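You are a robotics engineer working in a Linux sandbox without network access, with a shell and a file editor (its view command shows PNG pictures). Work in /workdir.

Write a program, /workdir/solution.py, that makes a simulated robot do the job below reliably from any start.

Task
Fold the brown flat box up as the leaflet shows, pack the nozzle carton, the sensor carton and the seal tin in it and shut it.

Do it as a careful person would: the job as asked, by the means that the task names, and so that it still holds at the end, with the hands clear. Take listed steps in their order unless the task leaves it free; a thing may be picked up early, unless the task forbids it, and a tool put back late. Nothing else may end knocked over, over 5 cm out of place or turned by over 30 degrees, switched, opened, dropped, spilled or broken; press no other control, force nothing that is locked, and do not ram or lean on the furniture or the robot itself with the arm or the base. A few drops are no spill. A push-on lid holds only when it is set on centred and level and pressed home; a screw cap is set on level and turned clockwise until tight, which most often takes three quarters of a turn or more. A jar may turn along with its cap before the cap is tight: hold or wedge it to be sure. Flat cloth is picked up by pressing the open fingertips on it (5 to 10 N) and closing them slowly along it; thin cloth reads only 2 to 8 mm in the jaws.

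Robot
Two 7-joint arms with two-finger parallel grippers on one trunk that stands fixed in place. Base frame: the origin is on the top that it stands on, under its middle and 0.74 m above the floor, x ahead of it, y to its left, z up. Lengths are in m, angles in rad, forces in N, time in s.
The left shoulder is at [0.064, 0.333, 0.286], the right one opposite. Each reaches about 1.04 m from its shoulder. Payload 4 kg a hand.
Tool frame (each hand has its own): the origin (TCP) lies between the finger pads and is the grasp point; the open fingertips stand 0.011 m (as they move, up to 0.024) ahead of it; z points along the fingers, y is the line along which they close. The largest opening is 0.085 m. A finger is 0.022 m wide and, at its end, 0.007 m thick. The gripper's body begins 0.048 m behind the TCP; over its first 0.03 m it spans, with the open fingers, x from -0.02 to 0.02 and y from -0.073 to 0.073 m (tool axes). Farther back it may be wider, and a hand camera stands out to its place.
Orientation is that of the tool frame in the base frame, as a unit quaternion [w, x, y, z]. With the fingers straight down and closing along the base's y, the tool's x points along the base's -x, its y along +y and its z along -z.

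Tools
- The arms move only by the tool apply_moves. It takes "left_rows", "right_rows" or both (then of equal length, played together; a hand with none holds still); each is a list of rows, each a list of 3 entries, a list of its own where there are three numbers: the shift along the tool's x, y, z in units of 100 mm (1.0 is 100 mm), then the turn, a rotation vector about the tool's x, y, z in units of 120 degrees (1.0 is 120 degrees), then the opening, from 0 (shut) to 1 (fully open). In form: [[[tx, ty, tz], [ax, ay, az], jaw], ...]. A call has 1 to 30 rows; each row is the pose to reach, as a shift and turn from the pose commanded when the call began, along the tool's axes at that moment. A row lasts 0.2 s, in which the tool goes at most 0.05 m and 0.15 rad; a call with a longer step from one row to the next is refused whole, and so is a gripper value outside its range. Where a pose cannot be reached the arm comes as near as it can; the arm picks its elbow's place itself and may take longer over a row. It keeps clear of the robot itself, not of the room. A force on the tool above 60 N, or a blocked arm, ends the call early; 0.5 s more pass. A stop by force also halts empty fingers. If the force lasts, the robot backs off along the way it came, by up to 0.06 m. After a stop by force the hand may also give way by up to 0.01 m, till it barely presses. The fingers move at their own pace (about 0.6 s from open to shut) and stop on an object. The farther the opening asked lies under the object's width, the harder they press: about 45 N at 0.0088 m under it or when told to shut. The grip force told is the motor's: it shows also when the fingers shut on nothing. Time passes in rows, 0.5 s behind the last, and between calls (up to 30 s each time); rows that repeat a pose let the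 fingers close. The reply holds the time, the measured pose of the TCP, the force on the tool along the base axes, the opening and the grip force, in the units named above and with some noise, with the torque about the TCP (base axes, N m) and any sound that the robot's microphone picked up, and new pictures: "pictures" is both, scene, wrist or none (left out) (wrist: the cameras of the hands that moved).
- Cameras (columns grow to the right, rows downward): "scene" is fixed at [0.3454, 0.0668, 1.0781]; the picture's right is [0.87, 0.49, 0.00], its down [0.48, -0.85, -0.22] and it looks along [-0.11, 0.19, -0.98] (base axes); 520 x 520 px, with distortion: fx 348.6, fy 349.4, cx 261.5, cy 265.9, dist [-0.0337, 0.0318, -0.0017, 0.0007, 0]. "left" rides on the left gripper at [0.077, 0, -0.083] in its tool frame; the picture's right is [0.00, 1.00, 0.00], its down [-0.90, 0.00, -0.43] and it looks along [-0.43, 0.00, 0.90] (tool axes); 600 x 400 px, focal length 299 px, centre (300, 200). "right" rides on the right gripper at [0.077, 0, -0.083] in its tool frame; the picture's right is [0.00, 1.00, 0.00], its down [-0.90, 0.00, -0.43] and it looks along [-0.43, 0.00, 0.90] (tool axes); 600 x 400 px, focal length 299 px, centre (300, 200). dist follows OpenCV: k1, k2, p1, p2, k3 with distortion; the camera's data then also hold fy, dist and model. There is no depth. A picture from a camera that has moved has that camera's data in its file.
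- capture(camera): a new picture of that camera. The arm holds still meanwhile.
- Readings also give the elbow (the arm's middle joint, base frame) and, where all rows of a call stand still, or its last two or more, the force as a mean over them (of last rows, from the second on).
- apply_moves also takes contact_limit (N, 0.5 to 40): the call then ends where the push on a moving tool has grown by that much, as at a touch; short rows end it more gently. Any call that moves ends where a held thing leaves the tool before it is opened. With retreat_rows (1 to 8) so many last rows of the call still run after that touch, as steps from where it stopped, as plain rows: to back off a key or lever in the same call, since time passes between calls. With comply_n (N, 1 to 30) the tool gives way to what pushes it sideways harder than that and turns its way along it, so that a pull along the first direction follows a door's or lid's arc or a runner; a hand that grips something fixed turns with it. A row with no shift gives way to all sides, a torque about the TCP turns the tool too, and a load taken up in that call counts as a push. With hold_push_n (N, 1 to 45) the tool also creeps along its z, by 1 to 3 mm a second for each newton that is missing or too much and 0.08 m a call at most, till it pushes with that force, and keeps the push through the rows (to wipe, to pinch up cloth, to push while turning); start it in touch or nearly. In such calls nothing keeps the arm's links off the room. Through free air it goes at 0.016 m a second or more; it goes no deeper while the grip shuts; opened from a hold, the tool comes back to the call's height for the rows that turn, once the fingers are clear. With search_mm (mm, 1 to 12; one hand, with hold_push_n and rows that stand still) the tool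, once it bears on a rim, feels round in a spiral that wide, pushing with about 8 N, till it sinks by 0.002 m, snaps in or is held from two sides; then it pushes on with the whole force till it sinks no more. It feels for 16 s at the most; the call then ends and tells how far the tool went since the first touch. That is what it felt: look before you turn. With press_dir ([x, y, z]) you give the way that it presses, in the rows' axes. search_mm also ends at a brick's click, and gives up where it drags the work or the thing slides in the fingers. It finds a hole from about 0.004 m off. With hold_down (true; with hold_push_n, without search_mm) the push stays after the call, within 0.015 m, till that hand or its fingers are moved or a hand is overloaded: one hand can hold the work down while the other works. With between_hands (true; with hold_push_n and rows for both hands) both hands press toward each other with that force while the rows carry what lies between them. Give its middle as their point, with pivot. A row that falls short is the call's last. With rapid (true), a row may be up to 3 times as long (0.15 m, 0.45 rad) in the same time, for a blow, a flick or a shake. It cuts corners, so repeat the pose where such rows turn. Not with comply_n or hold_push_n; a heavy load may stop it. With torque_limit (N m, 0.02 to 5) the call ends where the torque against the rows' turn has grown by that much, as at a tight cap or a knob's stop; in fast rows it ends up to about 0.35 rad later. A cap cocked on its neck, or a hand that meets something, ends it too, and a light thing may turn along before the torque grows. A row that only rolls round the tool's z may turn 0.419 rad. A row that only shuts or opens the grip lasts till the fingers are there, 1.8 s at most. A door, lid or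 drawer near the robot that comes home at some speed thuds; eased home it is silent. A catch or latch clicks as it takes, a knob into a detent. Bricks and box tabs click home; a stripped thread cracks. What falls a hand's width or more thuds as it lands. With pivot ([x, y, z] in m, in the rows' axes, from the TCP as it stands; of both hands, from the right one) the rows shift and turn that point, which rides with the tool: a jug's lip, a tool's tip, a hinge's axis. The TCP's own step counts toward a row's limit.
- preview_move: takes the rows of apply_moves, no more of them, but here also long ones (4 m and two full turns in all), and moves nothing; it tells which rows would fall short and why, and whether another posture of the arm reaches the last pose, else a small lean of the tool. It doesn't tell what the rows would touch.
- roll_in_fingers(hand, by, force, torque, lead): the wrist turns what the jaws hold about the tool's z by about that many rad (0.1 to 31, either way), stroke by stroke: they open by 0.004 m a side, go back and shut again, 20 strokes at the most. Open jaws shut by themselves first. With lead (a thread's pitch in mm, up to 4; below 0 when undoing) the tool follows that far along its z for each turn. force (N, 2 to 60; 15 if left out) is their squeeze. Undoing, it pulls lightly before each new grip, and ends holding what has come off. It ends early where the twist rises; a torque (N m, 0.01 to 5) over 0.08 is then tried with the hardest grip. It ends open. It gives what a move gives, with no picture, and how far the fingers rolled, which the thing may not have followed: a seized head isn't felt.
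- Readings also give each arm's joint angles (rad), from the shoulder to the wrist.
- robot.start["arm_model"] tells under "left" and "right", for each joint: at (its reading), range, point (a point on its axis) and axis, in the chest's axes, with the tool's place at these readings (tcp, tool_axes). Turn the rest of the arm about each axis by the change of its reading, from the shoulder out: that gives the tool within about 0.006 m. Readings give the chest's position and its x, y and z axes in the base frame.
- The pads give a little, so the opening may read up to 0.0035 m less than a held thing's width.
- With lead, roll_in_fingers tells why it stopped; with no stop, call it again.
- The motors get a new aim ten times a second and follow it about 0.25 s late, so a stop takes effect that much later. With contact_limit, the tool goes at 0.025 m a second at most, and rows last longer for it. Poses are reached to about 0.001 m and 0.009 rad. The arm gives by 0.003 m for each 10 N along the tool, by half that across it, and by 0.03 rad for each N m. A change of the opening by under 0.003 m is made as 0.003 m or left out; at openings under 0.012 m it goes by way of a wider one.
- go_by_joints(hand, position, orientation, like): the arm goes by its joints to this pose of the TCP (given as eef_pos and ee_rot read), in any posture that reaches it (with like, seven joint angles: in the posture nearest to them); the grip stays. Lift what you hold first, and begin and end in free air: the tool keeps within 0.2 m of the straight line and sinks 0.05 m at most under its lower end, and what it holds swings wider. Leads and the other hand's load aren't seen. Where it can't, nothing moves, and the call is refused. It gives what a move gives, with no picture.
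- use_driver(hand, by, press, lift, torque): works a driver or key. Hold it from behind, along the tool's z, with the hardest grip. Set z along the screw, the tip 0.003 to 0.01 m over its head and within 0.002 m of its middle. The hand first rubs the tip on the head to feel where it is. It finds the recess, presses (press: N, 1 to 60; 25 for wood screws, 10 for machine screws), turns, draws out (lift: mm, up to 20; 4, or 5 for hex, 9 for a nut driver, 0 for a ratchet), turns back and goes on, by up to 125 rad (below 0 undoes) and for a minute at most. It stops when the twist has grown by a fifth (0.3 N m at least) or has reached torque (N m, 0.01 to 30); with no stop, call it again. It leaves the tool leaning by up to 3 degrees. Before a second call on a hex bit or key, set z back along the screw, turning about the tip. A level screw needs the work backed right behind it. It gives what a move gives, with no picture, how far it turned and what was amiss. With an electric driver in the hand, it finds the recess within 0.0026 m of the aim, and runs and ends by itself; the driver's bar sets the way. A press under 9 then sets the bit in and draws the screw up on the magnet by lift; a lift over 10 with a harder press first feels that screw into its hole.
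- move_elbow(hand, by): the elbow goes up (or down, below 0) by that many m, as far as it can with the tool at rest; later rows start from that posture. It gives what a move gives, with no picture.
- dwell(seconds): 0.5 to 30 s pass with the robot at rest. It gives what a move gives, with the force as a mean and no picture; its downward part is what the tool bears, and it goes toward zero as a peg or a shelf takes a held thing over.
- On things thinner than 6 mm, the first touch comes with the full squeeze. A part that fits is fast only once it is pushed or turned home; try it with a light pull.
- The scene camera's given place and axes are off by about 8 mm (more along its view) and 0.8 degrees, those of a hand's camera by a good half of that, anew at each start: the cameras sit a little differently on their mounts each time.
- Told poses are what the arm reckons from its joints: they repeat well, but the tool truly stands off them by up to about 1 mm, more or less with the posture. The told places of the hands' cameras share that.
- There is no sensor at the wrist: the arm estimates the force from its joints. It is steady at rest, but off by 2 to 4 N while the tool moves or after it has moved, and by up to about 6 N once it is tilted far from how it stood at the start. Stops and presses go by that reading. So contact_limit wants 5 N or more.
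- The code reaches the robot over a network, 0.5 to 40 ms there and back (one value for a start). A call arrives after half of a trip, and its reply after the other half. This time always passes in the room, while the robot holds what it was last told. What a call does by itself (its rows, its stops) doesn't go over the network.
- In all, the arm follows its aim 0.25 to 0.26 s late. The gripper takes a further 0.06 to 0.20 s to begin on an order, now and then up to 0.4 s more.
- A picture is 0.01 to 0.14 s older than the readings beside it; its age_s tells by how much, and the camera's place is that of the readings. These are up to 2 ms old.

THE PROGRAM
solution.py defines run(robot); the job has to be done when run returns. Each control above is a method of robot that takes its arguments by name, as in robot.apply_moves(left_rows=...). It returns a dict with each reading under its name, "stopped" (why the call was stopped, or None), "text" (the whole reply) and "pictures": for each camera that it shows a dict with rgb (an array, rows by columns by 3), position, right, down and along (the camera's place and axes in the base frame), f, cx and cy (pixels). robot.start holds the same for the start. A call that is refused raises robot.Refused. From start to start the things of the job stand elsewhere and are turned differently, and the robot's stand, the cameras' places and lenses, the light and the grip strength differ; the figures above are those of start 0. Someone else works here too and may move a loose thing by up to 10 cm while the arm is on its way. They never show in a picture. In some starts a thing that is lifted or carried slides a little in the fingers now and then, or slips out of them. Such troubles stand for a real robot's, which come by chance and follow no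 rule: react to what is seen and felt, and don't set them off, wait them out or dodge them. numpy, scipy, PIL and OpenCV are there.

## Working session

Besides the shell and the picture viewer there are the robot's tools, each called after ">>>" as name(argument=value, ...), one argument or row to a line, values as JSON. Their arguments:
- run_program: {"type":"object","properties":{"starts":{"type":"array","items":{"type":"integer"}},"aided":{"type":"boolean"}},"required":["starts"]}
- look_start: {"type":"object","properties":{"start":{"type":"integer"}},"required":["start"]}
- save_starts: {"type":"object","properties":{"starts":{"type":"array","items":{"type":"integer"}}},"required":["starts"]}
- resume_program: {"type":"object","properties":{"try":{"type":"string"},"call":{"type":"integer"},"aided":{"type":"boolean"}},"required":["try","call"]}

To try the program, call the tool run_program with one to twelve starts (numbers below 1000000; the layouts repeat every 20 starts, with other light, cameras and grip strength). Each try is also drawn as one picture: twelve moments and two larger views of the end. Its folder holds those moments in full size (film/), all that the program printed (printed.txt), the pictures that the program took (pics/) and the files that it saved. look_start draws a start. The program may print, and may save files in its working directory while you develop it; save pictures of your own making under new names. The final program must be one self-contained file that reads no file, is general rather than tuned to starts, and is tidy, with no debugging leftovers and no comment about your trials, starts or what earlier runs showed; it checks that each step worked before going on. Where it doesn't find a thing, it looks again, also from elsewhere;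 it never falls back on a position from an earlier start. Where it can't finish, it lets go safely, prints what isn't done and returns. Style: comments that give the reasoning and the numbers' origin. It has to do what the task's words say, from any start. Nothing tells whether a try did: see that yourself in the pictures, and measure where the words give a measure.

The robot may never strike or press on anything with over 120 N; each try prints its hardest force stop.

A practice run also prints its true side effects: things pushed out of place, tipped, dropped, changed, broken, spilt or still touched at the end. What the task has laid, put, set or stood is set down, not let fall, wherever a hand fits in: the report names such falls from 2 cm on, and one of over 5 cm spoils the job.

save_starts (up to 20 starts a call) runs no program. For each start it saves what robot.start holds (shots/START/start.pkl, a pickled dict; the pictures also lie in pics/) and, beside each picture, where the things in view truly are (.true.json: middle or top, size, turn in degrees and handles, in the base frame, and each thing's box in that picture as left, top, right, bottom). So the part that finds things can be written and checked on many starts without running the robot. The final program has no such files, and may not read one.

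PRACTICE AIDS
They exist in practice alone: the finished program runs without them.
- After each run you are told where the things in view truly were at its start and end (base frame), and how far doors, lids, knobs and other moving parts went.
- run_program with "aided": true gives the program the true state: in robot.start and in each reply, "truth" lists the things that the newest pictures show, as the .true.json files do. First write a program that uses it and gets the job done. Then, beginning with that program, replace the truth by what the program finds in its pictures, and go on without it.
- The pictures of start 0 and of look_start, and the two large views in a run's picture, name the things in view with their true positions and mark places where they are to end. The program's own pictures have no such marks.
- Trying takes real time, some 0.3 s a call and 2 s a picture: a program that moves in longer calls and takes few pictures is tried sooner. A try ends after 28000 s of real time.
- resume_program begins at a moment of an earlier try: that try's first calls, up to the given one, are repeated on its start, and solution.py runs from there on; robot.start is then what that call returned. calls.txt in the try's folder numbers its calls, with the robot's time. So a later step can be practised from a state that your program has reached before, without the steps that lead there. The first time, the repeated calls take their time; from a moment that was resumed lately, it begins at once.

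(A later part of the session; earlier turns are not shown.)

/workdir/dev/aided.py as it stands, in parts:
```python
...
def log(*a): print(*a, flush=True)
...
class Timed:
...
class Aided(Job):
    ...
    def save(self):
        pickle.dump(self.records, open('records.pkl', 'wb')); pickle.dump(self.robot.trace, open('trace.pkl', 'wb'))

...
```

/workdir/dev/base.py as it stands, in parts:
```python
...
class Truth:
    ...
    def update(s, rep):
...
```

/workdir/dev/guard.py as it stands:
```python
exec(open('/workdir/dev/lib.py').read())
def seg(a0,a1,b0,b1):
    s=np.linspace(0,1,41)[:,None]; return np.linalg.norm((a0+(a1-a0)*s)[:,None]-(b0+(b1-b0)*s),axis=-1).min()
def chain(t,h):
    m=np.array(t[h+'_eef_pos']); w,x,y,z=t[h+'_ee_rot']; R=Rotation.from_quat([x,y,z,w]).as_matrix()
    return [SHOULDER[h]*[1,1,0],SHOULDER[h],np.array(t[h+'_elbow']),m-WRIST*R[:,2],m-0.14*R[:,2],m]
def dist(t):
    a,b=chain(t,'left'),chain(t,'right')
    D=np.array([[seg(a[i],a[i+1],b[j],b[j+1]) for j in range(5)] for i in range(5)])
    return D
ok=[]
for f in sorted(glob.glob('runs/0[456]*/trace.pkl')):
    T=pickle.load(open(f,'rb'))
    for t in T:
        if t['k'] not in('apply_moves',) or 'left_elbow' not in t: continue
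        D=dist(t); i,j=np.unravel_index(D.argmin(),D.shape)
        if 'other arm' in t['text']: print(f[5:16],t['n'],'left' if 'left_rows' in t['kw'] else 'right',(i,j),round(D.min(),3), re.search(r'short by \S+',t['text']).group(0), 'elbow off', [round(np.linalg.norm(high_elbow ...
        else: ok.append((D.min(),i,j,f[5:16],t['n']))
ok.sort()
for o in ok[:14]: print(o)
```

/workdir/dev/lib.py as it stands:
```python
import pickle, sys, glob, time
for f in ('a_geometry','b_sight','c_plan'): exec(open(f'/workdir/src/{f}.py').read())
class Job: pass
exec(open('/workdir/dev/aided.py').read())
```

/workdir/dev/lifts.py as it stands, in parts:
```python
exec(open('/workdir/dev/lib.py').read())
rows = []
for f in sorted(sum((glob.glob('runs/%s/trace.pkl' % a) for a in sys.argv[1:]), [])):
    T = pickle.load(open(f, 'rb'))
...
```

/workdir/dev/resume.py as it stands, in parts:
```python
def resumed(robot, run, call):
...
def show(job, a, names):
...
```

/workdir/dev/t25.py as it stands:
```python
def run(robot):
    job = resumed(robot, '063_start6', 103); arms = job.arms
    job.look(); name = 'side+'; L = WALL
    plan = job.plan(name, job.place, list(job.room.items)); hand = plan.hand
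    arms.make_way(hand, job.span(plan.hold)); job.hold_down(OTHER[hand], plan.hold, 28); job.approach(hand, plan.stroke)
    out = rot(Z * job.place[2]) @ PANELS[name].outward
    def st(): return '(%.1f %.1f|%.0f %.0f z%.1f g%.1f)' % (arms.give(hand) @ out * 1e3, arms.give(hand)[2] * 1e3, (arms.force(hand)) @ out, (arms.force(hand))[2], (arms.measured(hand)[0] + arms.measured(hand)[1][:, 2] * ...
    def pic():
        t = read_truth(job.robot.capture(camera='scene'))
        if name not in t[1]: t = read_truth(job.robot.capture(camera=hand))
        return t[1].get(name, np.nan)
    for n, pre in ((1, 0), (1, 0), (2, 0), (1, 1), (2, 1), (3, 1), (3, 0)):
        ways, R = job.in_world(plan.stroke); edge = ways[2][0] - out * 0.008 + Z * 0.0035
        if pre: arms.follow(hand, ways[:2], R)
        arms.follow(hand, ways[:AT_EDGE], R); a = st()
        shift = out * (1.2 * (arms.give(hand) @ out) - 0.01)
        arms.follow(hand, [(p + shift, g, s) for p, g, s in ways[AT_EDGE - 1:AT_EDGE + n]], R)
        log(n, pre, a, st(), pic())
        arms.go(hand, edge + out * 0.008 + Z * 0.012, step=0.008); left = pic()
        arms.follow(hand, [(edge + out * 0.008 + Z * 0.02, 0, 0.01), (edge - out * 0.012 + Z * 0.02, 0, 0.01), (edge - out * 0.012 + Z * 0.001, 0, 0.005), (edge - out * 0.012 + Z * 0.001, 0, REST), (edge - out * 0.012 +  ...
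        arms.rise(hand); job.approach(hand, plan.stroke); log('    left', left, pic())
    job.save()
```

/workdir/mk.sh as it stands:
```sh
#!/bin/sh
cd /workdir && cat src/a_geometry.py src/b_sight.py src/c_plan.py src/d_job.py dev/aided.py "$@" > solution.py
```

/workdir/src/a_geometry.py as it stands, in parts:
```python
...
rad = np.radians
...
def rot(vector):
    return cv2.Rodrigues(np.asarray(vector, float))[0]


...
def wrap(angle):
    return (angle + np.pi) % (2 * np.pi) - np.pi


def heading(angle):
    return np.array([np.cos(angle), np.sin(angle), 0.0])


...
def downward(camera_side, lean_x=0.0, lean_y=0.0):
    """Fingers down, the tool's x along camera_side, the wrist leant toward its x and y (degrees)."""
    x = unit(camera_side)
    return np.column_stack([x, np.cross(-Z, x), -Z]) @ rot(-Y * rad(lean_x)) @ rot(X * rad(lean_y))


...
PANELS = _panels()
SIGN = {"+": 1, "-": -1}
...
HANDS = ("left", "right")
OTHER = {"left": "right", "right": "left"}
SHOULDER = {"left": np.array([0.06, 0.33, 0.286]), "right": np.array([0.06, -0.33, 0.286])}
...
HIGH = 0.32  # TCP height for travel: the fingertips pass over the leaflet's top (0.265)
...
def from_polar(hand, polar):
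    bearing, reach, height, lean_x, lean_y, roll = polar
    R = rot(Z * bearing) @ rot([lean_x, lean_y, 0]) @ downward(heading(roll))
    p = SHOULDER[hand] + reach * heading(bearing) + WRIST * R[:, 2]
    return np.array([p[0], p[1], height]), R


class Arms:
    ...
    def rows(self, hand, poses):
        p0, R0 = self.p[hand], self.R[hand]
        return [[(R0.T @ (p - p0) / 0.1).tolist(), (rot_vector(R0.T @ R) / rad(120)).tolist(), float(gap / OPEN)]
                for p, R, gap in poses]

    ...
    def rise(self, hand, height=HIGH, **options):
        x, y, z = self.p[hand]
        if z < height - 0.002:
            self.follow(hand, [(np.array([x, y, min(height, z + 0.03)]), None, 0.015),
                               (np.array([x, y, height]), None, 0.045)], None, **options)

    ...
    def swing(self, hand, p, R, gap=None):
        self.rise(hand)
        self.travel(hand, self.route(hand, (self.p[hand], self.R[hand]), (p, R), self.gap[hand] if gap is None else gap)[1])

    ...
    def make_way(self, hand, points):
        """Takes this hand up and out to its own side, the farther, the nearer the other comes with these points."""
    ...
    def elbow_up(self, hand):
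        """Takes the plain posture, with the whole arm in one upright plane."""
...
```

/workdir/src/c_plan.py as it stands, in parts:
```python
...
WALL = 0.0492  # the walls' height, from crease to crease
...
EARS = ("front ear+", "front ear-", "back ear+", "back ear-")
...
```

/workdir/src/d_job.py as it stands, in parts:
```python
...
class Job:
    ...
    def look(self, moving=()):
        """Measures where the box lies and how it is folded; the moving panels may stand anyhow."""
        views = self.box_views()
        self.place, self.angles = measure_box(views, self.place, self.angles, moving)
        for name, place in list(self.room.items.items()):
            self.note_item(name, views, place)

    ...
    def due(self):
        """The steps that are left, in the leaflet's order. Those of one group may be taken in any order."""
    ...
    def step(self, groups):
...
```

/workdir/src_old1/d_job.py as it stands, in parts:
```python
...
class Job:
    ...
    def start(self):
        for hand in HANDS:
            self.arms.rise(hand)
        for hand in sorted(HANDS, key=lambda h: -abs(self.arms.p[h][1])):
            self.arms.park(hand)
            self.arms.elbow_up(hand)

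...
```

>>> resume_program(
  try="063_start6",
  call=102,
  aided=true,
)

```text
start 6: the program ran to its end; ended at 373 s after 107 calls; force stops 0; side effects: kit box is still touched; picture: runs/065_start6/film.png
truly, at the start (base frame, m): brown flat box middle [0.155, 0.162, 0.002], turned 179.0 degrees; nozzle carton middle [0.273, 0.38, 0.01], turned 118.0 degrees; brown flat box inside top [0.155, 0.16, 0.003], turned 179.0 degrees; sensor carton middle [0.027, -0.197, 0.01], turned 17.0 degrees; seal tin middle [0.191, 0.504, 0.01], turned -48.0 degrees; leaflet middle [0.476, 0.032, 0.133], turned -89.0 degrees; brown flat box left back ear middle [0.265, 0.055, 0.002], turned to 0.0 degrees (shut 90.0, open 0.0); brown flat box left lid wing middle [0.253, -0.05, 0.002], turned to 0.0 degrees (shut 90.0, open 0.0); brown flat box left side middle [0.266, 0.16, 0.002], turned to 0.0 degrees (shut 90.0, open 0.0); brown flat box back wall middle [0.154, 0.056, 0.002], turned to -0.0 degrees (shut 90.0, open 0.0); brown flat box lid middle [0.152, -0.045, 0.002], turned to 0.0 degrees (shut 90.0, open 0.0); brown flat box left front ear middle [0.268, 0.268, 0.002], turned to -0.0 degrees (shut 90.0, open 0.0); brown flat box lid flap middle [0.151, -0.142, 0.002], turned to 0.0 degrees (shut 90.0, open 0.0); brown flat box right lid wing middle [0.051, -0.047, 0.002], turned to 0.0 degrees (shut 90.0, open 0.0); brown flat box front wall middle [0.157, 0.268, 0.002], turned to -0.0 degrees (shut 90.0, open 0.0); brown flat box right back ear middle [0.043, 0.058, 0.002], turned to 0.0 degrees (shut 90.0, open 0.0)
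truly, at the end (base frame, m): brown flat box middle [0.279, -0.17, 0.002], turned -161.0 degrees; brown flat box inside top [0.279, -0.172, 0.003], turned -161.0 degrees; sensor carton middle [0.027, -0.197, 0.01], turned 17.0 degrees; brown flat box left side middle [0.361, -0.142, 0.026], turned to 90.0 degrees (shut 90.0, open 0.0); brown flat box front wall middle [0.244, -0.07, 0.002], turned to 0.2 degrees (shut 90.0, open 0.0); brown flat box wall top middle [0.235, -0.043, 0.002], turned to -0.0 degrees (shut 90.0, open 0.0); brown flat box left front ear middle [0.346, -0.041, 0.026], turned to -42.7 degrees (shut 90.0, open 0.0); brown flat box inner wall middle [0.226, -0.018, 0.002], turned to -0.0 degrees (shut 90.0, open 0.0); brown flat box right side middle [0.174, -0.207, 0.003], turned to 4.3 degrees (shut 90.0, open 0.0); brown flat box back wall middle [0.314, -0.27, 0.002], turned to 0.0 degrees (shut 90.0, open 0.0); brown flat box right front ear middle [0.139, -0.105, 0.003], turned to 0.1 degrees (shut 90.0, open 0.0); brown flat box left back ear middle [0.411, -0.228, 0.026], turned to -42.9 degrees (shut 90.0, open 0.0); brown flat box right back ear middle [0.209, -0.307, 0.003], turned to 0.2 degrees (shut 90.0, open 0.0); brown flat box lid middle [0.347, -0.366, 0.002], turned to -0.0 degrees (shut 90.0, open 0.0); leaflet middle [0.476, 0.032, 0.133], turned -89.0 degrees; brown flat box left lid wing middle [0.443, -0.336, 0.002], turned to 0.0 degrees (shut 90.0, open 0.0)
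truly, parts that move: brown flat box left back ear turns from 90 (shut) to 0 (open) degrees: 0 at the start, -43.1 to 0 on the way, -42.9 at the end; brown flat box left lid wing turns from 90 (shut) to 0 (open) degrees: 0 at the start, 0 to 0 on the way, 0 at the end; brown flat box left side turns from 90 (shut) to 0 (open) degrees: 0 at the start, 0 to 90.1 on the way, 90 at the end; brown flat box back wall turns from 90 (shut) to 0 (open) degrees: -0 at the start, -0.1 to 0.1 on the way, 0 at the end; brown flat box lid turns from 90 (shut) to 0 (open) degrees: 0 at the start, -0.1 to 0 on the way, -0 at the end; brown flat box left front ear turns from 90 (shut) to 0 (open) degrees: -0 at the start, -42.8 to -0 on the way, -42.7 at the end; brown flat box lid flap turns from 90 (shut) to 0 (open) degrees: 0 at the start, 0 to 0 on the way, 0 at the end; brown flat box right lid wing turns from 90 (shut) to 0 (open) degrees: 0 at the start, 0 to 0 on the way, 0 at the end
#108   
1 0 (7.9 3.2|10 4 z2.1 g0.0) (5.2 0.1|8 -2 z6.6 g0.0) 5.1
    left 0.8 0.0
1 0 (8.9 3.0|12 3 z1.9 g0.0) (7.0 -0.2|9 -1 z6.4 g0.0) 4.8
    left 0.6 0.0
2 0 (8.9 3.2|11 4 z2.1 g0.0) (7.6 -0.2|10 -3 z12.4 g0.0) 12.3
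    left 0.0 0.0
1 1 (9.0 3.2|10 3 z2.1 g0.0) (8.0 0.5|9 -2 z7.1 g0.0) 6.2
    left 0.6 0.0
2 1 (8.8 3.3|12 3 z2.2 g0.0) (7.9 0.1|10 -2 z12.6 g0.0) 12.3
    left 0.0 0.0
3 1 (8.8 3.2|12 4 z2.1 g0.0) (7.5 0.1|10 -2 z17.8 g0.0) 18.8
    left 3.6 2.7
3 0 (9.0 3.0|12 3 z1.9 g0.0) (7.3 0.9|10 -2 z18.7 g0.0) 22.6
    left 5.6 4.3
```

```bash
cd /workdir && python3 - <<'EOF'
s = open('dev/t25.py').read()
s = s.replace("job = resumed(robot, '063_start6', 103); arms = job.arms", "six = robot.start['time'] < 300\n    job = resumed(robot, '063_start6', 103) if six else resumed(robot, '063_start17', 418); arms = job.arms")
s = s.replace("name = 'side+'; L = WALL", "name = 'side+' if six else 'wing+'")
s = s.replace("((1, 0), (1, 0), (2, 0), (1, 1), (2, 1), (3, 1), (3, 0))", "(((6, 0), (7, 0), (8, 0), (9, 0), (13, 0)) if six else ((1, 0), (1, 0), (2, 0), (3, 0), (7, 0), (13, 0)))")
open('dev/t25.py', 'w').write(s)
EOF
./mk.sh dev/resume.py dev/t25.py; sed -n 416,419p runs/063_start17/calls.txt
```

```text
416 852.6 s capture
417 854.0 s apply_moves
418 854.0 s capture
419 857.2 s apply_moves
```

>>> resume_program(
  try="063_start6",
  call=102,
  aided=true,
)

```text
start 6: the program ran to its end; ended at 343 s after 78 calls; force stops 0; side effects: kit box is still touched; picture: runs/066_start6/film.png
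truly, at the start (base frame, m): brown flat box middle [0.155, 0.162, 0.002], turned 179.0 degrees; nozzle carton middle [0.273, 0.38, 0.01], turned 118.0 degrees; brown flat box inside top [0.155, 0.16, 0.003], turned 179.0 degrees; sensor carton middle [0.027, -0.197, 0.01], turned 17.0 degrees; seal tin middle [0.191, 0.504, 0.01], turned -48.0 degrees; leaflet middle [0.476, 0.032, 0.133], turned -89.0 degrees; brown flat box left back ear middle [0.265, 0.055, 0.002], turned to 0.0 degrees (shut 90.0, open 0.0); brown flat box left lid wing middle [0.253, -0.05, 0.002], turned to 0.0 degrees (shut 90.0, open 0.0); brown flat box left side middle [0.266, 0.16, 0.002], turned to 0.0 degrees (shut 90.0, open 0.0); brown flat box back wall middle [0.154, 0.056, 0.002], turned to -0.0 degrees (shut 90.0, open 0.0); brown flat box lid middle [0.152, -0.045, 0.002], turned to 0.0 degrees (shut 90.0, open 0.0); brown flat box left front ear middle [0.268, 0.268, 0.002], turned to -0.0 degrees (shut 90.0, open 0.0); brown flat box lid flap middle [0.151, -0.142, 0.002], turned to 0.0 degrees (shut 90.0, open 0.0); brown flat box right lid wing middle [0.051, -0.047, 0.002], turned to 0.0 degrees (shut 90.0, open 0.0); brown flat box front wall middle [0.157, 0.268, 0.002], turned to -0.0 degrees (shut 90.0, open 0.0); brown flat box right back ear middle [0.043, 0.058, 0.002], turned to 0.0 degrees (shut 90.0, open 0.0)
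truly, at the end (base frame, m): brown flat box middle [0.277, -0.17, 0.002], turned -160.0 degrees; brown flat box inside top [0.277, -0.172, 0.003], turned -160.0 degrees; sensor carton middle [0.027, -0.197, 0.01], turned 17.0 degrees; brown flat box left side middle [0.358, -0.141, 0.026], turned to 90.0 degrees (shut 90.0, open 0.0); brown flat box front wall middle [0.241, -0.07, 0.002], turned to 0.2 degrees (shut 90.0, open 0.0); brown flat box wall top middle [0.232, -0.044, 0.002], turned to -0.0 degrees (shut 90.0, open 0.0); brown flat box left front ear middle [0.343, -0.041, 0.026], turned to -42.7 degrees (shut 90.0, open 0.0); brown flat box inner wall middle [0.222, -0.018, 0.002], turned to -0.0 degrees (shut 90.0, open 0.0); brown flat box right side middle [0.172, -0.208, 0.003], turned to 3.2 degrees (shut 90.0, open 0.0); brown flat box back wall middle [0.312, -0.271, 0.002], turned to 0.1 degrees (shut 90.0, open 0.0); brown flat box left back ear middle [0.409, -0.228, 0.026], turned to -42.9 degrees (shut 90.0, open 0.0); brown flat box right front ear middle [0.136, -0.106, 0.003], turned to 0.1 degrees (shut 90.0, open 0.0); brown flat box right back ear middle [0.208, -0.307, 0.003], turned to 0.2 degrees (shut 90.0, open 0.0); brown flat box lid middle [0.346, -0.366, 0.002], turned to -0.0 degrees (shut 90.0, open 0.0); leaflet middle [0.476, 0.032, 0.133], turned -89.0 degrees; brown flat box left lid wing middle [0.442, -0.335, 0.002], turned to 0.0 degrees (shut 90.0, open 0.0)
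truly, parts that move: brown flat box left back ear turns from 90 (shut) to 0 (open) degrees: 0 at the start, -43.1 to 0 on the way, -42.9 at the end; brown flat box left lid wing turns from 90 (shut) to 0 (open) degrees: 0 at the start, 0 to 0 on the way, 0 at the end; brown flat box left side turns from 90 (shut) to 0 (open) degrees: 0 at the start, 0 to 90.1 on the way, 90 at the end; brown flat box back wall turns from 90 (shut) to 0 (open) degrees: -0 at the start, -0.1 to 0.1 on the way, 0.1 at the end; brown flat box lid turns from 90 (shut) to 0 (open) degrees: 0 at the start, -0.1 to 0 on the way, -0 at the end; brown flat box left front ear turns from 90 (shut) to 0 (open) degrees: -0 at the start, -42.8 to -0 on the way, -42.7 at the end; brown flat box lid flap turns from 90 (shut) to 0 (open) degrees: 0 at the start, 0 to 0 on the way, 0 at the end; brown flat box right lid wing turns from 90 (shut) to 0 (open) degrees: 0 at the start, 0 to 0 on the way, 0 at the end
#108   
6 0 (9.0 3.1|11 4 z2.0 g0.0) (5.7 0.9|7 2 z2.3 g0.0) 0.0
    left 1.2 0.0
7 0 (8.6 3.1|10 5 z2.0 g0.0) (7.5 -1.6|9 -2 z4.9 g0.0) 3.6
    left 1.1 0.0
8 0 (9.1 3.0|9 6 z1.9 g0.0) (7.8 -1.4|10 -2 z11.2 g0.0) 10.8
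    left 0.1 0.0
9 0 (9.2 3.4|9 4 z2.3 g0.0) (1.5 -1.7|-1 -0 z16.7 g0.0) 0.0
    left 0.0 0.0
13 0 (9.0 3.2|10 5 z2.1 g0.0) (0.7 0.4|-1 -1 z38.6 g0.0) 3.2
    left 3.2 3.2
```

>>> resume_program(
  try="063_start17",
  call=417,
  aided=true,
)

```text
start 17: the program ran to its end; ended at 1000 s after 96 calls; force stops 0; side effects: kit box lid is still touched; picture: runs/067_start17/film.png
truly, at the start (base frame, m): brown flat box middle [0.171, 0.069, 0.002], turned 167.0 degrees; nozzle carton middle [0.308, 0.299, 0.01], turned 36.0 degrees; brown flat box inside top [0.171, 0.068, 0.003], turned 167.0 degrees; sensor carton middle [0.185, -0.435, 0.01], turned -164.0 degrees; seal tin middle [0.243, 0.417, 0.01], turned 5.0 degrees; leaflet middle [0.497, 0.003, 0.133], turned -83.0 degrees; brown flat box left back ear middle [0.255, -0.059, 0.002], turned to 0.0 degrees (shut 90.0, open 0.0); brown flat box left side middle [0.279, 0.044, 0.002], turned to 0.0 degrees (shut 90.0, open 0.0); brown flat box left lid wing middle [0.221, -0.159, 0.002], turned to 0.0 degrees (shut 90.0, open 0.0); brown flat box left front ear middle [0.304, 0.148, 0.002], turned to -0.0 degrees (shut 90.0, open 0.0); brown flat box back wall middle [0.147, -0.034, 0.002], turned to -0.0 degrees (shut 90.0, open 0.0); brown flat box lid middle [0.123, -0.132, 0.002], turned to 0.0 degrees (shut 90.0, open 0.0); brown flat box front wall middle [0.196, 0.173, 0.002], turned to -0.0 degrees (shut 90.0, open 0.0); brown flat box wall top middle [0.202, 0.2, 0.002], turned to -0.0 degrees (shut 90.0, open 0.0); brown flat box inner wall middle [0.208, 0.227, 0.002], turned to 0.0 degrees (shut 90.0, open 0.0); brown flat box lid flap middle [0.101, -0.226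, 0.002], turned to 0.0 degrees (shut 90.0, open 0.0)
truly, at the end (base frame, m): brown flat box middle [0.266, 0.026, 0.002], turned 180.0 degrees; nozzle carton middle [0.308, 0.299, 0.01], turned 36.0 degrees; brown flat box inside top [0.266, 0.024, 0.003], turned 180.0 degrees; sensor carton middle [0.185, -0.435, 0.01], turned -164.0 degrees; brown flat box lid middle [0.265, -0.181, 0.001], turned to 0.1 degrees (shut 90.0, open 0.0); brown flat box left lid wing middle [0.366, -0.185, 0.002], turned to 0.3 degrees (shut 90.0, open 0.0); brown flat box lid flap middle [0.265, -0.266, 0.02], turned to 65.3 degrees (shut 90.0, open 0.0); brown flat box back wall middle [0.266, -0.08, 0.002], turned to -0.1 degrees (shut 90.0, open 0.0); brown flat box right lid wing middle [0.165, -0.184, 0.004], turned to 8.4 degrees (shut 90.0, open 0.0); brown flat box left back ear middle [0.325, -0.051, 0.026], turned to 92.5 degrees (shut 90.0, open 0.0); brown flat box right back ear middle [0.208, -0.051, 0.025], turned to 92.4 degrees (shut 90.0, open 0.0); brown flat box left side middle [0.353, 0.026, 0.026], turned to 90.9 degrees (shut 90.0, open 0.0); brown flat box right side middle [0.18, 0.026, 0.026], turned to 91.2 degrees (shut 90.0, open 0.0); brown flat box inner wall middle [0.267, 0.101, 0.027], turned to 97.7 degrees (shut 90.0, open 0.0); leaflet middle [0.499, 0.004, 0.133], turned -82.0 degrees; brown flat box wall top middle [0.267, 0.105, 0.051], turned to 81.3 degrees (shut 90.0, open 0.0)
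truly, parts that move: brown flat box left back ear turns from 90 (shut) to 0 (open) degrees: 0 at the start, -67.2 to 159.7 on the way, 92.5 at the end; brown flat box left side turns from 90 (shut) to 0 (open) degrees: 0 at the start, 0 to 159.2 on the way, 90.9 at the end; brown flat box left lid wing turns from 90 (shut) to 0 (open) degrees: 0 at the start, 0 to 0.4 on the way, 0.3 at the end; brown flat box left front ear turns from 90 (shut) to 0 (open) degrees: -0 at the start, -72.9 to 162.3 on the way, 89.6 at the end; brown flat box back wall turns from 90 (shut) to 0 (open) degrees: -0 at the start, -0.2 to 1.7 on the way, -0.1 at the end; brown flat box lid turns from 90 (shut) to 0 (open) degrees: 0 at the start, -0.2 to 0.3 on the way, 0.1 at the end; brown flat box front wall turns from 90 (shut) to 0 (open) degrees: -0 at the start, -0.1 to 90.5 on the way, 89.5 at the end; brown flat box wall top turns from 90 (shut) to 0 (open) degrees: -0 at the start, -0.1 to 92.8 on the way, 81.3 at the end
#423   
1 0 (9.3 2.9|12 9 z0.7 g0.0) (6.4 -1.6|9 -0 z2.7 g0.0) 2.9
    left 1.4 0.1
1 0 (9.4 2.7|12 8 z0.5 g0.0) (7.4 -1.5|10 2 z2.8 g0.0) 3.1
    left 1.1 0.1
2 0 (9.6 3.1|14 8 z0.9 g0.0) (7.9 -2.1|10 -1 z7.2 g0.0) 9.3
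    left 0.5 0.1
3 0 (9.8 2.6|11 9 z0.4 g0.0) (7.3 -2.3|10 0 z11.2 g0.0) 14.8
    left 0.1 0.1
7 0 (9.3 2.8|12 9 z0.6 g0.0) (8.0 -1.5|12 -2 z2.8 g0.0) 3.0
    left 1.0 0.1
13 0 (9.6 2.7|11 10 z0.5 g0.0) (6.2 1.0|8 5 z31.6 g0.0) 46.6
    left 20.0 8.4
```

```bash
cd /workdir && cat > dev/guard2.py <<'EOF'
exec(open('/workdir/dev/guard.py').read().split('ok=[]')[0])
near = []
for f in sorted(glob.glob('runs/063_*/trace.pkl')):
    T=pickle.load(open(f,'rb')); shown = 0; last = ''
    for t in T:
        if t['k'] != 'apply_moves': continue
        h = 'left' if 'left_rows' in t['kw'] else 'right'; o = OTHER[h]
        D = dist(t); D = D if h == 'left' else D.T
        if 'out of reach' in t['text']:
            shown = shown + 1 if t['tag'] == last else 0; last = t['tag']
            if shown > 1: continue
            i,j=np.unravel_index(D.argmin(),D.shape)
            print(f[14:16], t['n'], t['tag'], h[0], 'own', (np.array(chain(t,h))[[2,3,5]]*100).round().astype(int).tolist(), 'other', (np.array(chain(t,o))[[2,3]]*100).round().astype(int).tolist(), 'flange-base/upper %.0f %.0f' % tuple(D[3,:2]*1000), 'hand %.0f %.0f' % tuple(D[4,:2]*1000), 'fore %.0f %.0f' % tuple(D[2,1:3]*1000), 'q1 %.2f' % t[h+'_joint angles'][0])
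        else: near.append([D[3,0], D[3,1], D[4,0], D[4,1], D[2,1], D[2,2], D[3,2], D[3,3]])
print((np.sort(near, axis=0)[:4] * 1000).round().astype(int).T.tolist())
EOF
python3 dev/guard2.py
```

```text
11 173 side- r own [[-1, -12, 64], [-3, 19, 57], [2, 22, 26]] other [[32, 24, 61], [25, 18, 31]] flange-base/upper 182 165 hand 120 122 fore 266 330 q1 1.93
11 190 side- r own [[1, -11, 64], [-3, 19, 57], [2, 22, 27]] other [[33, 26, 60], [25, 18, 31]] flange-base/upper 183 170 hand 120 121 fore 276 341 q1 1.81
11 760 carry l own [[9, 11, 64], [-3, -18, 62], [5, -22, 32]] other [[6, -34, 71], [26, -56, 63]] flange-base/upper 218 142 hand 117 112 fore 184 206 q1 1.49
11 778 carry l own [[8, 12, 65], [-3, -17, 62], [5, -22, 32]] other [[6, -34, 71], [26, -56, 63]] flange-base/upper 219 144 hand 118 114 fore 187 210 q1 1.49
4/ 286 carry l own [[20, 17, 65], [24, -10, 48], [17, -34, 30]] other [[6, -34, 71], [24, -58, 63]] flange-base/upper 199 176 hand 107 106 fore 301 381 q1 0.91
4/ 302 carry l own [[13, 14, 65], [24, -10, 49], [16, -34, 31]] other [[6, -34, 71], [24, -58, 63]] flange-base/upper 199 173 hand 106 104 fore 298 375 q1 1.24
7/ 607 carry r own [[32, -34, 62], [27, -5, 51], [28, -4, 20]] other [[6, 34, 71], [33, 47, 63]] flange-base/upper 437 434 hand 433 433 fore 438 478 q1 3.06
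7/ 632 carry r own [[32, -34, 61], [28, -5, 51], [28, -5, 20]] other [[6, 34, 71], [33, 47, 63]] flange-base/upper 436 434 hand 433 433 fore 436 476 q1 3.06
8/ 695 carry r own [[10, -11, 64], [22, 17, 59], [16, 31, 32]] other [[6, 34, 71], [24, 58, 63]] flange-base/upper 221 158 hand 111 106 fore 233 262 q1 1.41
8/ 708 carry r own [[10, -10, 64], [23, 18, 58], [17, 32, 31]] other [[6, 34, 71], [24, 58, 63]] flange-base/upper 214 158 hand 111 108 fore 234 268 q1 1.41
[[117, 117, 120, 120], [115, 115, 117, 117], [105, 106, 106, 107], [102, 104, 104, 104], [115, 115, 118, 118], [120, 123, 124, 131], [121, 127, 128, 129], [112, 112, 113, 113]]
```

```bash
cd /workdir && cat > /tmp/q.py <<'EOF'
exec(open('/workdir/dev/guard.py').read().split('ok=[]')[0])
for f in sorted(glob.glob('runs/063_*/trace.pkl')):
    T=pickle.load(open(f,'rb')); s=''
    for h in HANDS:
        side=np.sign(SHOULDER[h][1]); was=0
        for t in T:
            if h+'_joint angles' not in t: continue
            q=t[h+'_joint angles']; w=chain(t,h)[3]-SHOULDER[h]; d=q[0]+side*np.arctan2(w[1],w[0])
            now=abs(d)>1.2
            if now!=was: s+=' %s%s#%d(%.1f,%.2f,z%.2f)'%(h[0],'+' if now else '-',t['n'],d,q[1],t[h+'_eef_pos'][2])
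            was=now
    print(f[14:16],s[:330])
S=pickle.load(open('shots/0/start.pkl','rb')); print([np.round(j['range'],2).tolist() for j in S['arm_model']['right']['joints']] if 'joints' in S['arm_model']['right'] else str(S['arm_model']['right'])[:600])
EOF
python3 /tmp/q.py
```

```text
10  r+#598(1.7,-0.46,z0.32) r-#600(0.8,0.39,z0.13) r+#619(1.7,-0.53,z0.32) r-#620(1.1,-0.18,z0.32)
11  l+#17(-1.2,-0.41,z0.45) l-#18(-0.7,-0.30,z0.45) l+#63(-1.5,-0.43,z0.32) l-#64(-0.8,-0.20,z0.32) l+#412(-1.2,-0.19,z0.32) l-#413(-1.1,-0.17,z0.32) l+#414(-1.5,-0.27,z0.32) l-#415(-1.1,-0.15,z0.32) l+#416(-1.3,-0.14,z0.32) l-#419(-1.1,-0.13,z0.32) r+#30(-1.3,-0.41,z0.45) r-#31(-0.6,-0.29,z0.45) r+#619(1.4,-0.07,z0.32) r-#623(0.3,
12  l+#17(-1.3,-0.41,z0.45) l-#18(-0.7,-0.30,z0.45) l+#470(1.4,-0.07,z0.32) l-#547(1.2,-0.07,z0.32) l+#558(1.2,-0.07,z0.32) l-#560(-0.0,-0.15,z0.32) r+#500(1.3,-0.22,z0.32) r-#501(1.2,-0.18,z0.32)
17  r+#33(-1.2,-0.41,z0.45) r-#34(-0.7,-0.30,z0.45) r+#228(-1.3,0.05,z0.32) r-#230(-0.5,0.78,z0.04) r+#234(-1.3,0.03,z0.32) r-#235(-0.5,0.02,z0.32) r+#312(-1.2,-0.29,z0.32) r-#313(-0.9,-0.21,z0.32)
3/  r+#32(-1.2,-0.41,z0.45) r-#33(-0.7,-0.30,z0.45) r+#577(1.5,-0.43,z0.32) r-#578(1.0,-0.20,z0.32)
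4/  l+#295(1.2,-0.04,z0.32) l-#299(0.4,0.39,z0.32) l+#312(1.5,-0.15,z0.32) l-#320(0.3,0.32,z0.32) l+#332(1.3,-0.06,z0.32) l-#339(0.3,0.32,z0.32) l+#351(1.3,-0.07,z0.32) l-#358(0.4,0.32,z0.32) l+#371(1.4,-0.11,z0.32) l-#379(0.4,0.32,z0.32) l+#392(1.4,-0.11,z0.32)
5/  l+#335(-1.3,-0.22,z0.32) l-#336(-1.1,-0.16,z0.32) l+#337(-1.4,-0.20,z0.32) l-#341(-1.0,0.15,z0.32) l+#358(-1.2,-0.29,z0.32) l-#359(-0.9,-0.21,z0.32) l+#523(1.4,-0.08,z0.32) l-#551(0.3,0.00,z0.32) r+#391(1.6,-0.39,z0.32) r-#429(0.0,-0.10,z0.32)
6/  l+#17(-1.3,-0.42,z0.45) l-#18(-0.6,-0.29,z0.45) r+#30(-1.3,-0.41,z0.45) r-#31(-0.6,-0.29,z0.45)
7/  l+#16(-1.2,-0.41,z0.45) l-#17(-0.7,-0.30,z0.45) l+#106(1.6,-0.20,z0.32) l-#142(0.2,0.57,z0.32) r+#540(1.4,-0.06,z0.32) r-#550(0.4,0.45,z0.32) r+#568(1.5,-0.10,z0.32) r-#576(0.7,-0.08,z0.32) r+#585(1.6,-0.26,z0.32)
8/  r+#37(-1.3,-0.42,z0.45) r-#38(-0.7,-0.30,z0.45) r+#243(-1.7,-0.23,z0.32) r-#256(-0.8,0.05,z0.32)
{'at': [0.7772, 0.42324, -0.04939, 1.55806, 0.02286, 1.1596, 2.30959], 'range': [[-3.05433, 3.05433], [-2.19911, 2.19911], [-3.05433, 3.05433], [0.03491, 2.53073], [-3.05433, 3.05433], [-2.04204, 2.04204], [-3.05433, 3.05433]], 'point': [[0.06, -0.33, -0.1283], [0.0638, -0.3338, 0.0], [0.1298, -0.2778, 0.1919], [0.1868, -0.2129, 0.3838], [0.311, -0.0673, 0.3009], [0.3763, 0.0046, 0.2586], [0.3764, 0.0047, 0.0912]], 'axis': [[0.0, 0.0, 1.0], [-0.7012, 0.7129, 0.0], [-0.2928, -0.288, -0.9118], [-0.7325, 0.6804, 0.0203], [-0.6182, -0.6775, 0.3985], [-0.7389, 0.6739, -0.0007], [-0.0014, -0.0004, 1
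```

```bash
cd /workdir && cat > dev/t26.py <<'EOF'
def run(robot):
    job = Aided(Timed(robot)); arms = job.arms
    for hand in HANDS: arms.rise(hand)
    for hand in sorted(HANDS, key=lambda h: -abs(arms.p[h][1])):
        arms.swing(hand, *from_polar(hand, [rad(25) * np.sign(SHOULDER[hand][1]), 0.33, HIGH, 0, 0, 0])); arms.elbow_up(hand)
    B = SHOULDER['right'] * [1, 1, 0]
    def probe(hand, way, R, label):
        arms.swing(hand, B + way * 0.2 + Z * HIGH, R); res = []
        for z in (0.02, 0.08, 0.14, 0.2, 0.26, 0.32):
            rs = np.arange(0.2, 0.045, -0.006)
            rep = robot.preview_move(**{hand + '_rows': arms.rows(hand, [(B + way * r + Z * z, R, 0.06) for r in rs])})
            m = re.search(r'row (\d+)[^;\n]*', rep['text'])
            res.append('%.0f:%s' % (z * 100, '%.0f' % (rs[int(m.group(1)) - 1] * 1000) if m else 'ok'))
            if z in (0.02, 0.32): log('   ', rep['text'][:150].replace('\n', ' '))
        log(label, res)
    arms.make_way('right', B)
    probe('left', heading(rad(55)), downward(-heading(rad(55)), -43), 'left lean43')
    probe('left', heading(rad(70)), downward(-heading(rad(70)), -15), 'left lean15')
    arms.make_way('left', np.zeros(3))
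    probe('right', X, downward(Y, 0, 40), 'right sideways' ) if downward(Y, 0, 40)[0, 2] < 0 else probe('right', X, downward(Y, 0, -40), 'right sideways')
EOF
./mk.sh dev/t26.py
```

```text
(no output)
```

>>> run_program(
  starts=[13],
  aided=true,
)

```text
start 13: the program ran to its end; ended at 44 s after 40 calls; force stops 0; side effects: none; picture: runs/068_start13/film.png
truly, at the start (base frame, m): brown flat box middle [0.228, 0.067, 0.002], turned 17.0 degrees; nozzle carton middle [0.077, -0.12, 0.01], turned -156.0 degrees; brown flat box inside top [0.227, 0.069, 0.003], turned 17.0 degrees; sensor carton middle [0.315, 0.485, 0.01], turned 135.0 degrees; seal tin middle [0.265, -0.265, 0.01], turned 15.0 degrees; brown flat box right front ear middle [0.365, -0.004, 0.002], turned to -0.0 degrees (shut 90.0, open 0.0); brown flat box inner wall middle [0.274, -0.088, 0.002], turned to 0.0 degrees (shut 90.0, open 0.0); brown flat box wall top middle [0.266, -0.061, 0.002], turned to -0.0 degrees (shut 90.0, open 0.0); brown flat box front wall middle [0.258, -0.035, 0.002], turned to -0.0 degrees (shut 90.0, open 0.0); brown flat box right back ear middle [0.303, 0.2, 0.002], turned to 0.0 degrees (shut 90.0, open 0.0); brown flat box right lid wing middle [0.263, 0.298, 0.002], turned to 0.0 degrees (shut 90.0, open 0.0); brown flat box right side middle [0.334, 0.099, 0.002], turned to 0.0 degrees (shut 90.0, open 0.0); brown flat box left front ear middle [0.152, -0.068, 0.002], turned to -0.0 degrees (shut 90.0, open 0.0); brown flat box lid middle [0.168, 0.265, 0.002], turned to 0.0 degrees (shut 90.0, open 0.0); brown flat box back wall middle [0.197, 0.169, 0.002], turned to -0.0 degrees (shut 90.0, open 0.0); brown flat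 box left side middle [0.121, 0.035, 0.002], turned to 0.0 degrees (shut 90.0, open 0.0)
truly, at the end (base frame, m): brown flat box middle [0.228, 0.067, 0.002], turned 17.0 degrees; nozzle carton middle [0.077, -0.12, 0.01], turned -156.0 degrees; brown flat box inside top [0.227, 0.069, 0.003], turned 17.0 degrees; sensor carton middle [0.315, 0.485, 0.01], turned 135.0 degrees; seal tin middle [0.265, -0.265, 0.01], turned 15.0 degrees; brown flat box right lid wing middle [0.263, 0.298, 0.002], turned to 0.0 degrees (shut 90.0, open 0.0); brown flat box right back ear middle [0.303, 0.2, 0.002], turned to 0.0 degrees (shut 90.0, open 0.0); brown flat box lid middle [0.168, 0.265, 0.002], turned to 0.0 degrees (shut 90.0, open 0.0); brown flat box lid flap middle [0.14, 0.358, 0.002], turned to 0.0 degrees (shut 90.0, open 0.0); brown flat box inner wall middle [0.274, -0.088, 0.002], turned to 0.0 degrees (shut 90.0, open 0.0); brown flat box back wall middle [0.197, 0.169, 0.002], turned to -0.0 degrees (shut 90.0, open 0.0); brown flat box right side middle [0.334, 0.099, 0.002], turned to 0.0 degrees (shut 90.0, open 0.0); brown flat box wall top middle [0.266, -0.061, 0.002], turned to -0.0 degrees (shut 90.0, open 0.0); brown flat box left front ear middle [0.152, -0.068, 0.002], turned to -0.0 degrees (shut 90.0, open 0.0); brown flat box front wall middle [0.258, -0.035, 0.002], turned to -0.0 degrees (shut 90.0, open 0.0)
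truly, parts that move: brown flat box right front ear turns from 90 (shut) to 0 (open) degrees: -0 at the start, -0 to -0 on the way, -0 at the end; brown flat box inner wall turns from 90 (shut) to 0 (open) degrees: 0 at the start, 0 to 0 on the way, 0 at the end; brown flat box wall top turns from 90 (shut) to 0 (open) degrees: -0 at the start, -0 to -0 on the way, -0 at the end; brown flat box front wall turns from 90 (shut) to 0 (open) degrees: -0 at the start, -0 to -0 on the way, -0 at the end; brown flat box right back ear turns from 90 (shut) to 0 (open) degrees: 0 at the start, 0 to 0 on the way, 0 at the end; brown flat box right lid wing turns from 90 (shut) to 0 (open) degrees: 0 at the start, 0 to 0 on the way, 0 at the end; brown flat box right side turns from 90 (shut) to 0 (open) degrees: 0 at the start, 0 to 0 on the way, 0 at the end; brown flat box left front ear turns from 90 (shut) to 0 (open) degrees: -0 at the start, -0 to -0 on the way, -0 at the end
    left hand would fall short: row 25, 26 (row 25: the arm would meet the robot's body; short by 0.005 m and 0.0 rad; no clear posture reaches the last p
    left hand would fall short: row 26 (row 26: the arm would meet the other arm; short by 0.003 m and 0.0 rad; no clear posture reaches the last pose fro
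left lean43 ['2:56', '8:56', '14:62', '20:62', '26:50', '32:50']
    left hand would fall short: row 15, 16, 17, 18, 19, 20, 21, 22, 23, 24, 25, 26 (row 15: the arm would meet the robot's body; short by 0.004 m and 0.0 
    left hand would fall short: row 19, 20, 21, 22, 23, 24, 25, 26 (row 19: the arm would meet the other arm; short by 0.004 m and 0.0 rad; no clear postu
left lean15 ['2:116', '8:116', '14:122', '20:122', '26:68', '32:92']
    right hand would fall short: row 18, 19, 20, 21, 22, 23, 24, 25, 26 (row 18: the arm would meet the robot's body; short by 0.005 m and 0.0 rad; no cle
    right hand would fall short: row 23, 24, 25, 26 (row 23: the arm would meet the robot's body; short by 0.008 m and 0.0 rad; no clear posture reaches t
right sideways ['2:98', '8:98', '14:98', '20:92', '26:98', '32:68']
```

```bash
cd /workdir && cat > dev/ears.py <<'EOF'
exec(open('/workdir/dev/lib.py').read())
rows = []
for f in sorted(sum((glob.glob('runs/%s/trace.pkl' % a) for a in sys.argv[1:]), [])):
    T = pickle.load(open(f, 'rb'))
    for i, t in enumerate(T):
        name = t['tag']
        if t['k'] != 'dwell' or name not in EARS: continue
        h = 'left' if 'left_rows' in T[i - 1]['kw'] else 'right'; o = OTHER[h]
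        pl = t['place']; Rb = rot(-Z * pl[2]); s = SIGN[name[-1]]; S = np.diag([s, PANELS[name].outward[1], 1]) @ Rb
        m = np.array(t[h + '_eef_pos']); R = t['cmd'][1][h]; c = t['cmd'][0][h]
        mo = np.array(t[o + '_eef_pos']); Ro = t['cmd'][1][o]
        looks = [u['truth'] for u in T[i:i + 22] if u['tag'] == 'look' and u['truth']]
        ang = {}; p = None
        for l in looks: ang.update(l[1]); p = l[0] if l[0] is not None else p
        d = S @ [*(p - pl)[:2], 0] * 1000 if p is not None else np.zeros(3)
        rows.append((np.hypot(*d[:2]), '%s %3d %-6s %s cam%+.0f up%s give%s hold%s y%s hg%s -> ear %.0f side %.0f box%s %.0f' % (f[14:16].strip('/'), t['n'], name[0] + name[-1], h[0], (S @ R[:, 0])[1], np.degrees(np.arcsin(-(S @ R[:, 2])[:2])).round().astype(int), (S @ (m - c) * 1000).round().astype(int),
            (S @ (mo + Ro[:, 2] * 0.018 - [*pl[:2], 0]) * 1000).round().astype(int)[:2], (np.abs(S @ Ro[:, 1])[:2] * 10).round().astype(int), (S @ (mo - t['cmd'][0][o]) * 1000).round().astype(int), ang.get(name, np.nan), ang.get('side' + name[-1], np.nan), d[:2].round().astype(int), np.degrees(wrap(p[2] - pl[2])) * np.linalg.det(S) if p is not None else 0)))
for a, s in sorted(rows): print(re.sub(r'\s+', ' ', s).replace('[ ', '['))
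EOF
python3 dev/ears.py '063_*'
```

```text
12 267 f+ l cam+1 up[0 12] give[1 0 1] hold[-24 -76] y[0 10] hg[0 1 12] -> ear 95 side 90 box[0 0] -0
8 341 f+ l cam-1 up[-18 21] give[-1 1 0] hold[-24 -76] y[0 10] hg[0 2 11] -> ear 95 side 89 box[0 0] -0
7 246 f- l cam+1 up[-11 22] give[0 0 1] hold[23 -77] y[0 10] hg[-1 1 12] -> ear 95 side 89 box[0 0] 0
10 257 b- l cam-1 up[5 0] give[0 -1 0] hold[-16 -155] y[7 7] hg[0 1 11] -> ear 94 side 88 box[0 0] 0
8 309 f- l cam-1 up[-5 12] give[0 0 0] hold[-23 -76] y[0 10] hg[1 2 10] -> ear 95 side 90 box[0 0] -0
7 218 f+ l cam+1 up[0 22] give[1 1 1] hold[-23 -76] y[0 10] hg[1 1 13] -> ear 95 side 90 box[0 0] 0
3 173 f- l cam-1 up[5 0] give[0 -1 1] hold[-24 -76] y[0 10] hg[0 2 9] -> ear 94 side 89 box[0 0] 0
10 208 f+ r cam-1 up[5 0] give[0 0 0] hold[39 -180] y[10 0] hg[0 0 9] -> ear 95 side 92 box[0 0] -0
3 197 b+ r cam-1 up[5 0] give[0 0 0] hold[16 -156] y[7 7] hg[-1 0 10] -> ear 94 side 89 box[0 0] 0
5 225 b+ r cam-1 up[11 0] give[0 0 1] hold[-15 -2] y[7 7] hg[1 0 9] -> ear 92 side 91 box[0 0] 0
5 325 b- r cam-1 up[-5 12] give[0 0 0] hold[16 -158] y[7 7] hg[-1 -2 9] -> ear 95 side 89 box[0 0] 0
4 185 f- l cam-1 up[5 0] give[-1 1 1] hold[-24 -77] y[0 10] hg[0 1 11] -> ear 96 side 92 box[0 0] 0
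11 402 b- r cam+1 up[0 0] give[0 0 0] hold[24 -79] y[0 10] hg[0 -1 10] -> ear 96 side 90 box[0 0] 0
4 160 b- r cam-1 up[11 0] give[0 1 0] hold[16 -156] y[7 7] hg[0 0 7] -> ear 92 side 87 box[0 0] 0
4 266 b+ r cam-1 up[5 0] give[0 0 1] hold[-16 -156] y[7 7] hg[0 0 9] -> ear 94 side 92 box[0 0] -0
17 184 f- l cam-1 up[5 0] give[0 -1 0] hold[40 -180] y[10 0] hg[1 0 10] -> ear 94 side 89 box[0 0] 0
17 210 f+ l cam-1 up[5 0] give[0 0 1] hold[-39 -180] y[10 0] hg[-1 0 10] -> ear 93 side 87 box[-1 0] 0
17 232 b+ r cam-1 up[11 -22] give[0 0 0] hold[-48 -157] y[7 7] hg[0 0 10] -> ear 93 side 88 box[-1 0] 0
11 277 b+ l cam+1 up[0 22] give[-1 0 0] hold[-18 -2] y[7 7] hg[-2 0 11] -> ear 95 side 90 box[-1 0] -0
17 275 b- r cam+1 up[5 0] give[0 1 0] hold[-16 -156] y[7 7] hg[0 0 9] -> ear 93 side 88 box[-1 0] 0
12 179 f- l cam-1 up[5 0] give[-1 0 0] hold[46 -156] y[7 7] hg[-3 1 12] -> ear 95 side 91 box[-1 0] 0
5 298 f- l cam-1 up[11 0] give[-1 0 1] hold[-25 -76] y[0 10] hg[-1 1 11] -> ear 93 side 89 box[-1 1] 0
8 385 b- r cam-1 up[5 0] give[0 0 0] hold[49 -158] y[7 7] hg[0 -2 10] -> ear 94 side 90 box[-1 0] 0
5 373 f+ l cam+1 up[0 22] give[0 0 0] hold[-25 -76] y[0 10] hg[-1 1 13] -> ear 95 side 89 box[-1 0] 0
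12 206 b- r cam-1 up[5 0] give[0 0 1] hold[37 -181] y[10 0] hg[-1 -1 12] -> ear 94 side 87 box[-1 -1] 0
8 282 b+ r cam-1 up[5 0] give[0 0 0] hold[-39 -180] y[10 0] hg[0 0 10] -> ear 94 side 89 box[-1 0] 0
11 364 f- r cam-1 up[-5 22] give[0 -1 0] hold[-38 -182] y[10 0] hg[1 -2 7] -> ear 96 side 92 box[2 -1] -0
10 278 f- r cam-1 up[11 -12] give[0 1 0] hold[-26 -79] y[0 10] hg[-2 -1 10] -> ear 93 side 83 box[-2 -2] 0
11 326 f+ l cam+1 up[18 0] give[0 0 0] hold[-16 -6] y[7 7] hg[0 -3 11] -> ear 93 side 92 box[0 -3] -1
5 250 f- l cam-1 up[5 -12] give[0 1 0] hold[-17 -161] y[7 7] hg[0 -5 10] -> ear 21 side 94 box[0 -11] -2
3 220 b- r cam-1 up[0 0] give[0 0 0] hold[-15 -157] y[7 7] hg[1 -1 8] -> ear 98 side 76 box[13 -3] -4
12 237 b+ r cam-1 up[0 0] give[-1 0 0] hold[35 -187] y[10 0] hg[-3 -7 10] -> ear 95 side 78 box[12 -5] -6
3 245 f+ l cam-1 up[11 -22] give[0 0 -1] hold[16 -159] y[7 7] hg[-1 -2 7] -> ear 93 side 82 box[-6 -13] 1
7 278 b- r cam-1 up[0 0] give[0 0 1] hold[39 -185] y[10 0] hg[1 -5 12] -> ear 95 side 75 box[15 -4] -5
7 316 b+ r cam-1 up[5 0] give[0 0 0] hold[-51 -158] y[7 7] hg[-3 -1 8] -> ear 89 side 73 box[15 -11] -6
4 230 b+ r cam-1 up[11 -12] give[7 12 -1] hold[-22 -160] y[7 7] hg[-5 -4 9] -> ear 29 side 94 box[5 -19] -6
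3 150 b+ r cam-1 up[5 0] give[2 16 -1] hold[13 -163] y[7 7] hg[-4 -7 10] -> ear 55 side 88 box[1 -21] -1
10 233 b+ l cam-1 up[5 0] give[0 1 1] hold[17 -159] y[7 7] hg[0 -3 7] -> ear 83 side 78 box[12 -21] -6
```

```bash
cd /workdir && cat > dev/t27.py <<'EOF'
def run(robot):
    job = resumed(robot, '063_start3', 138); arms = job.arms
    job.look(); Aided.TRACE = ('ear',); Aided.STEP = 3
    try:
        n = job.robot.n; job.step(job.due()); show(job, n, ['back ear+', 'side+'])
    except (GiveUp, Snag) as reason: log('GAVE UP', reason, job.due())
    finally: job.save()
EOF
./mk.sh dev/resume.py dev/t27.py; sed -n 137,140p runs/063_start3/calls.txt; python3 dev/tr.py 063_start3 140 153 back_ear+ side+
```

```text
137 268.5 s capture
138 270.0 s apply_moves
139 270.0 s capture
140 271.9 s apply_moves
143 ap l tip[15 -156 2] give[-1 0 8] F[1 1 24] g62 el14 cam45 up(0,0)
144 ap l tip[15 -156 2] give[-1 0 10] F[1 1 30] g62 el16
148 ap r tip[37 80 14] give[-4 -3 5] F[-10 -1 12] g15 el26 cam-90 up(5,1)
149 ap r tip[80 60 21] give[2 17 -1] F[4 24 9] g21 el33
150 dw r tip[80 60 21] give[2 16 -1] F[4 24 9] g21 el33
151 ap r tip[102 93 81] give[0 -1 0] F[-3 -2 1] g50 el34
```

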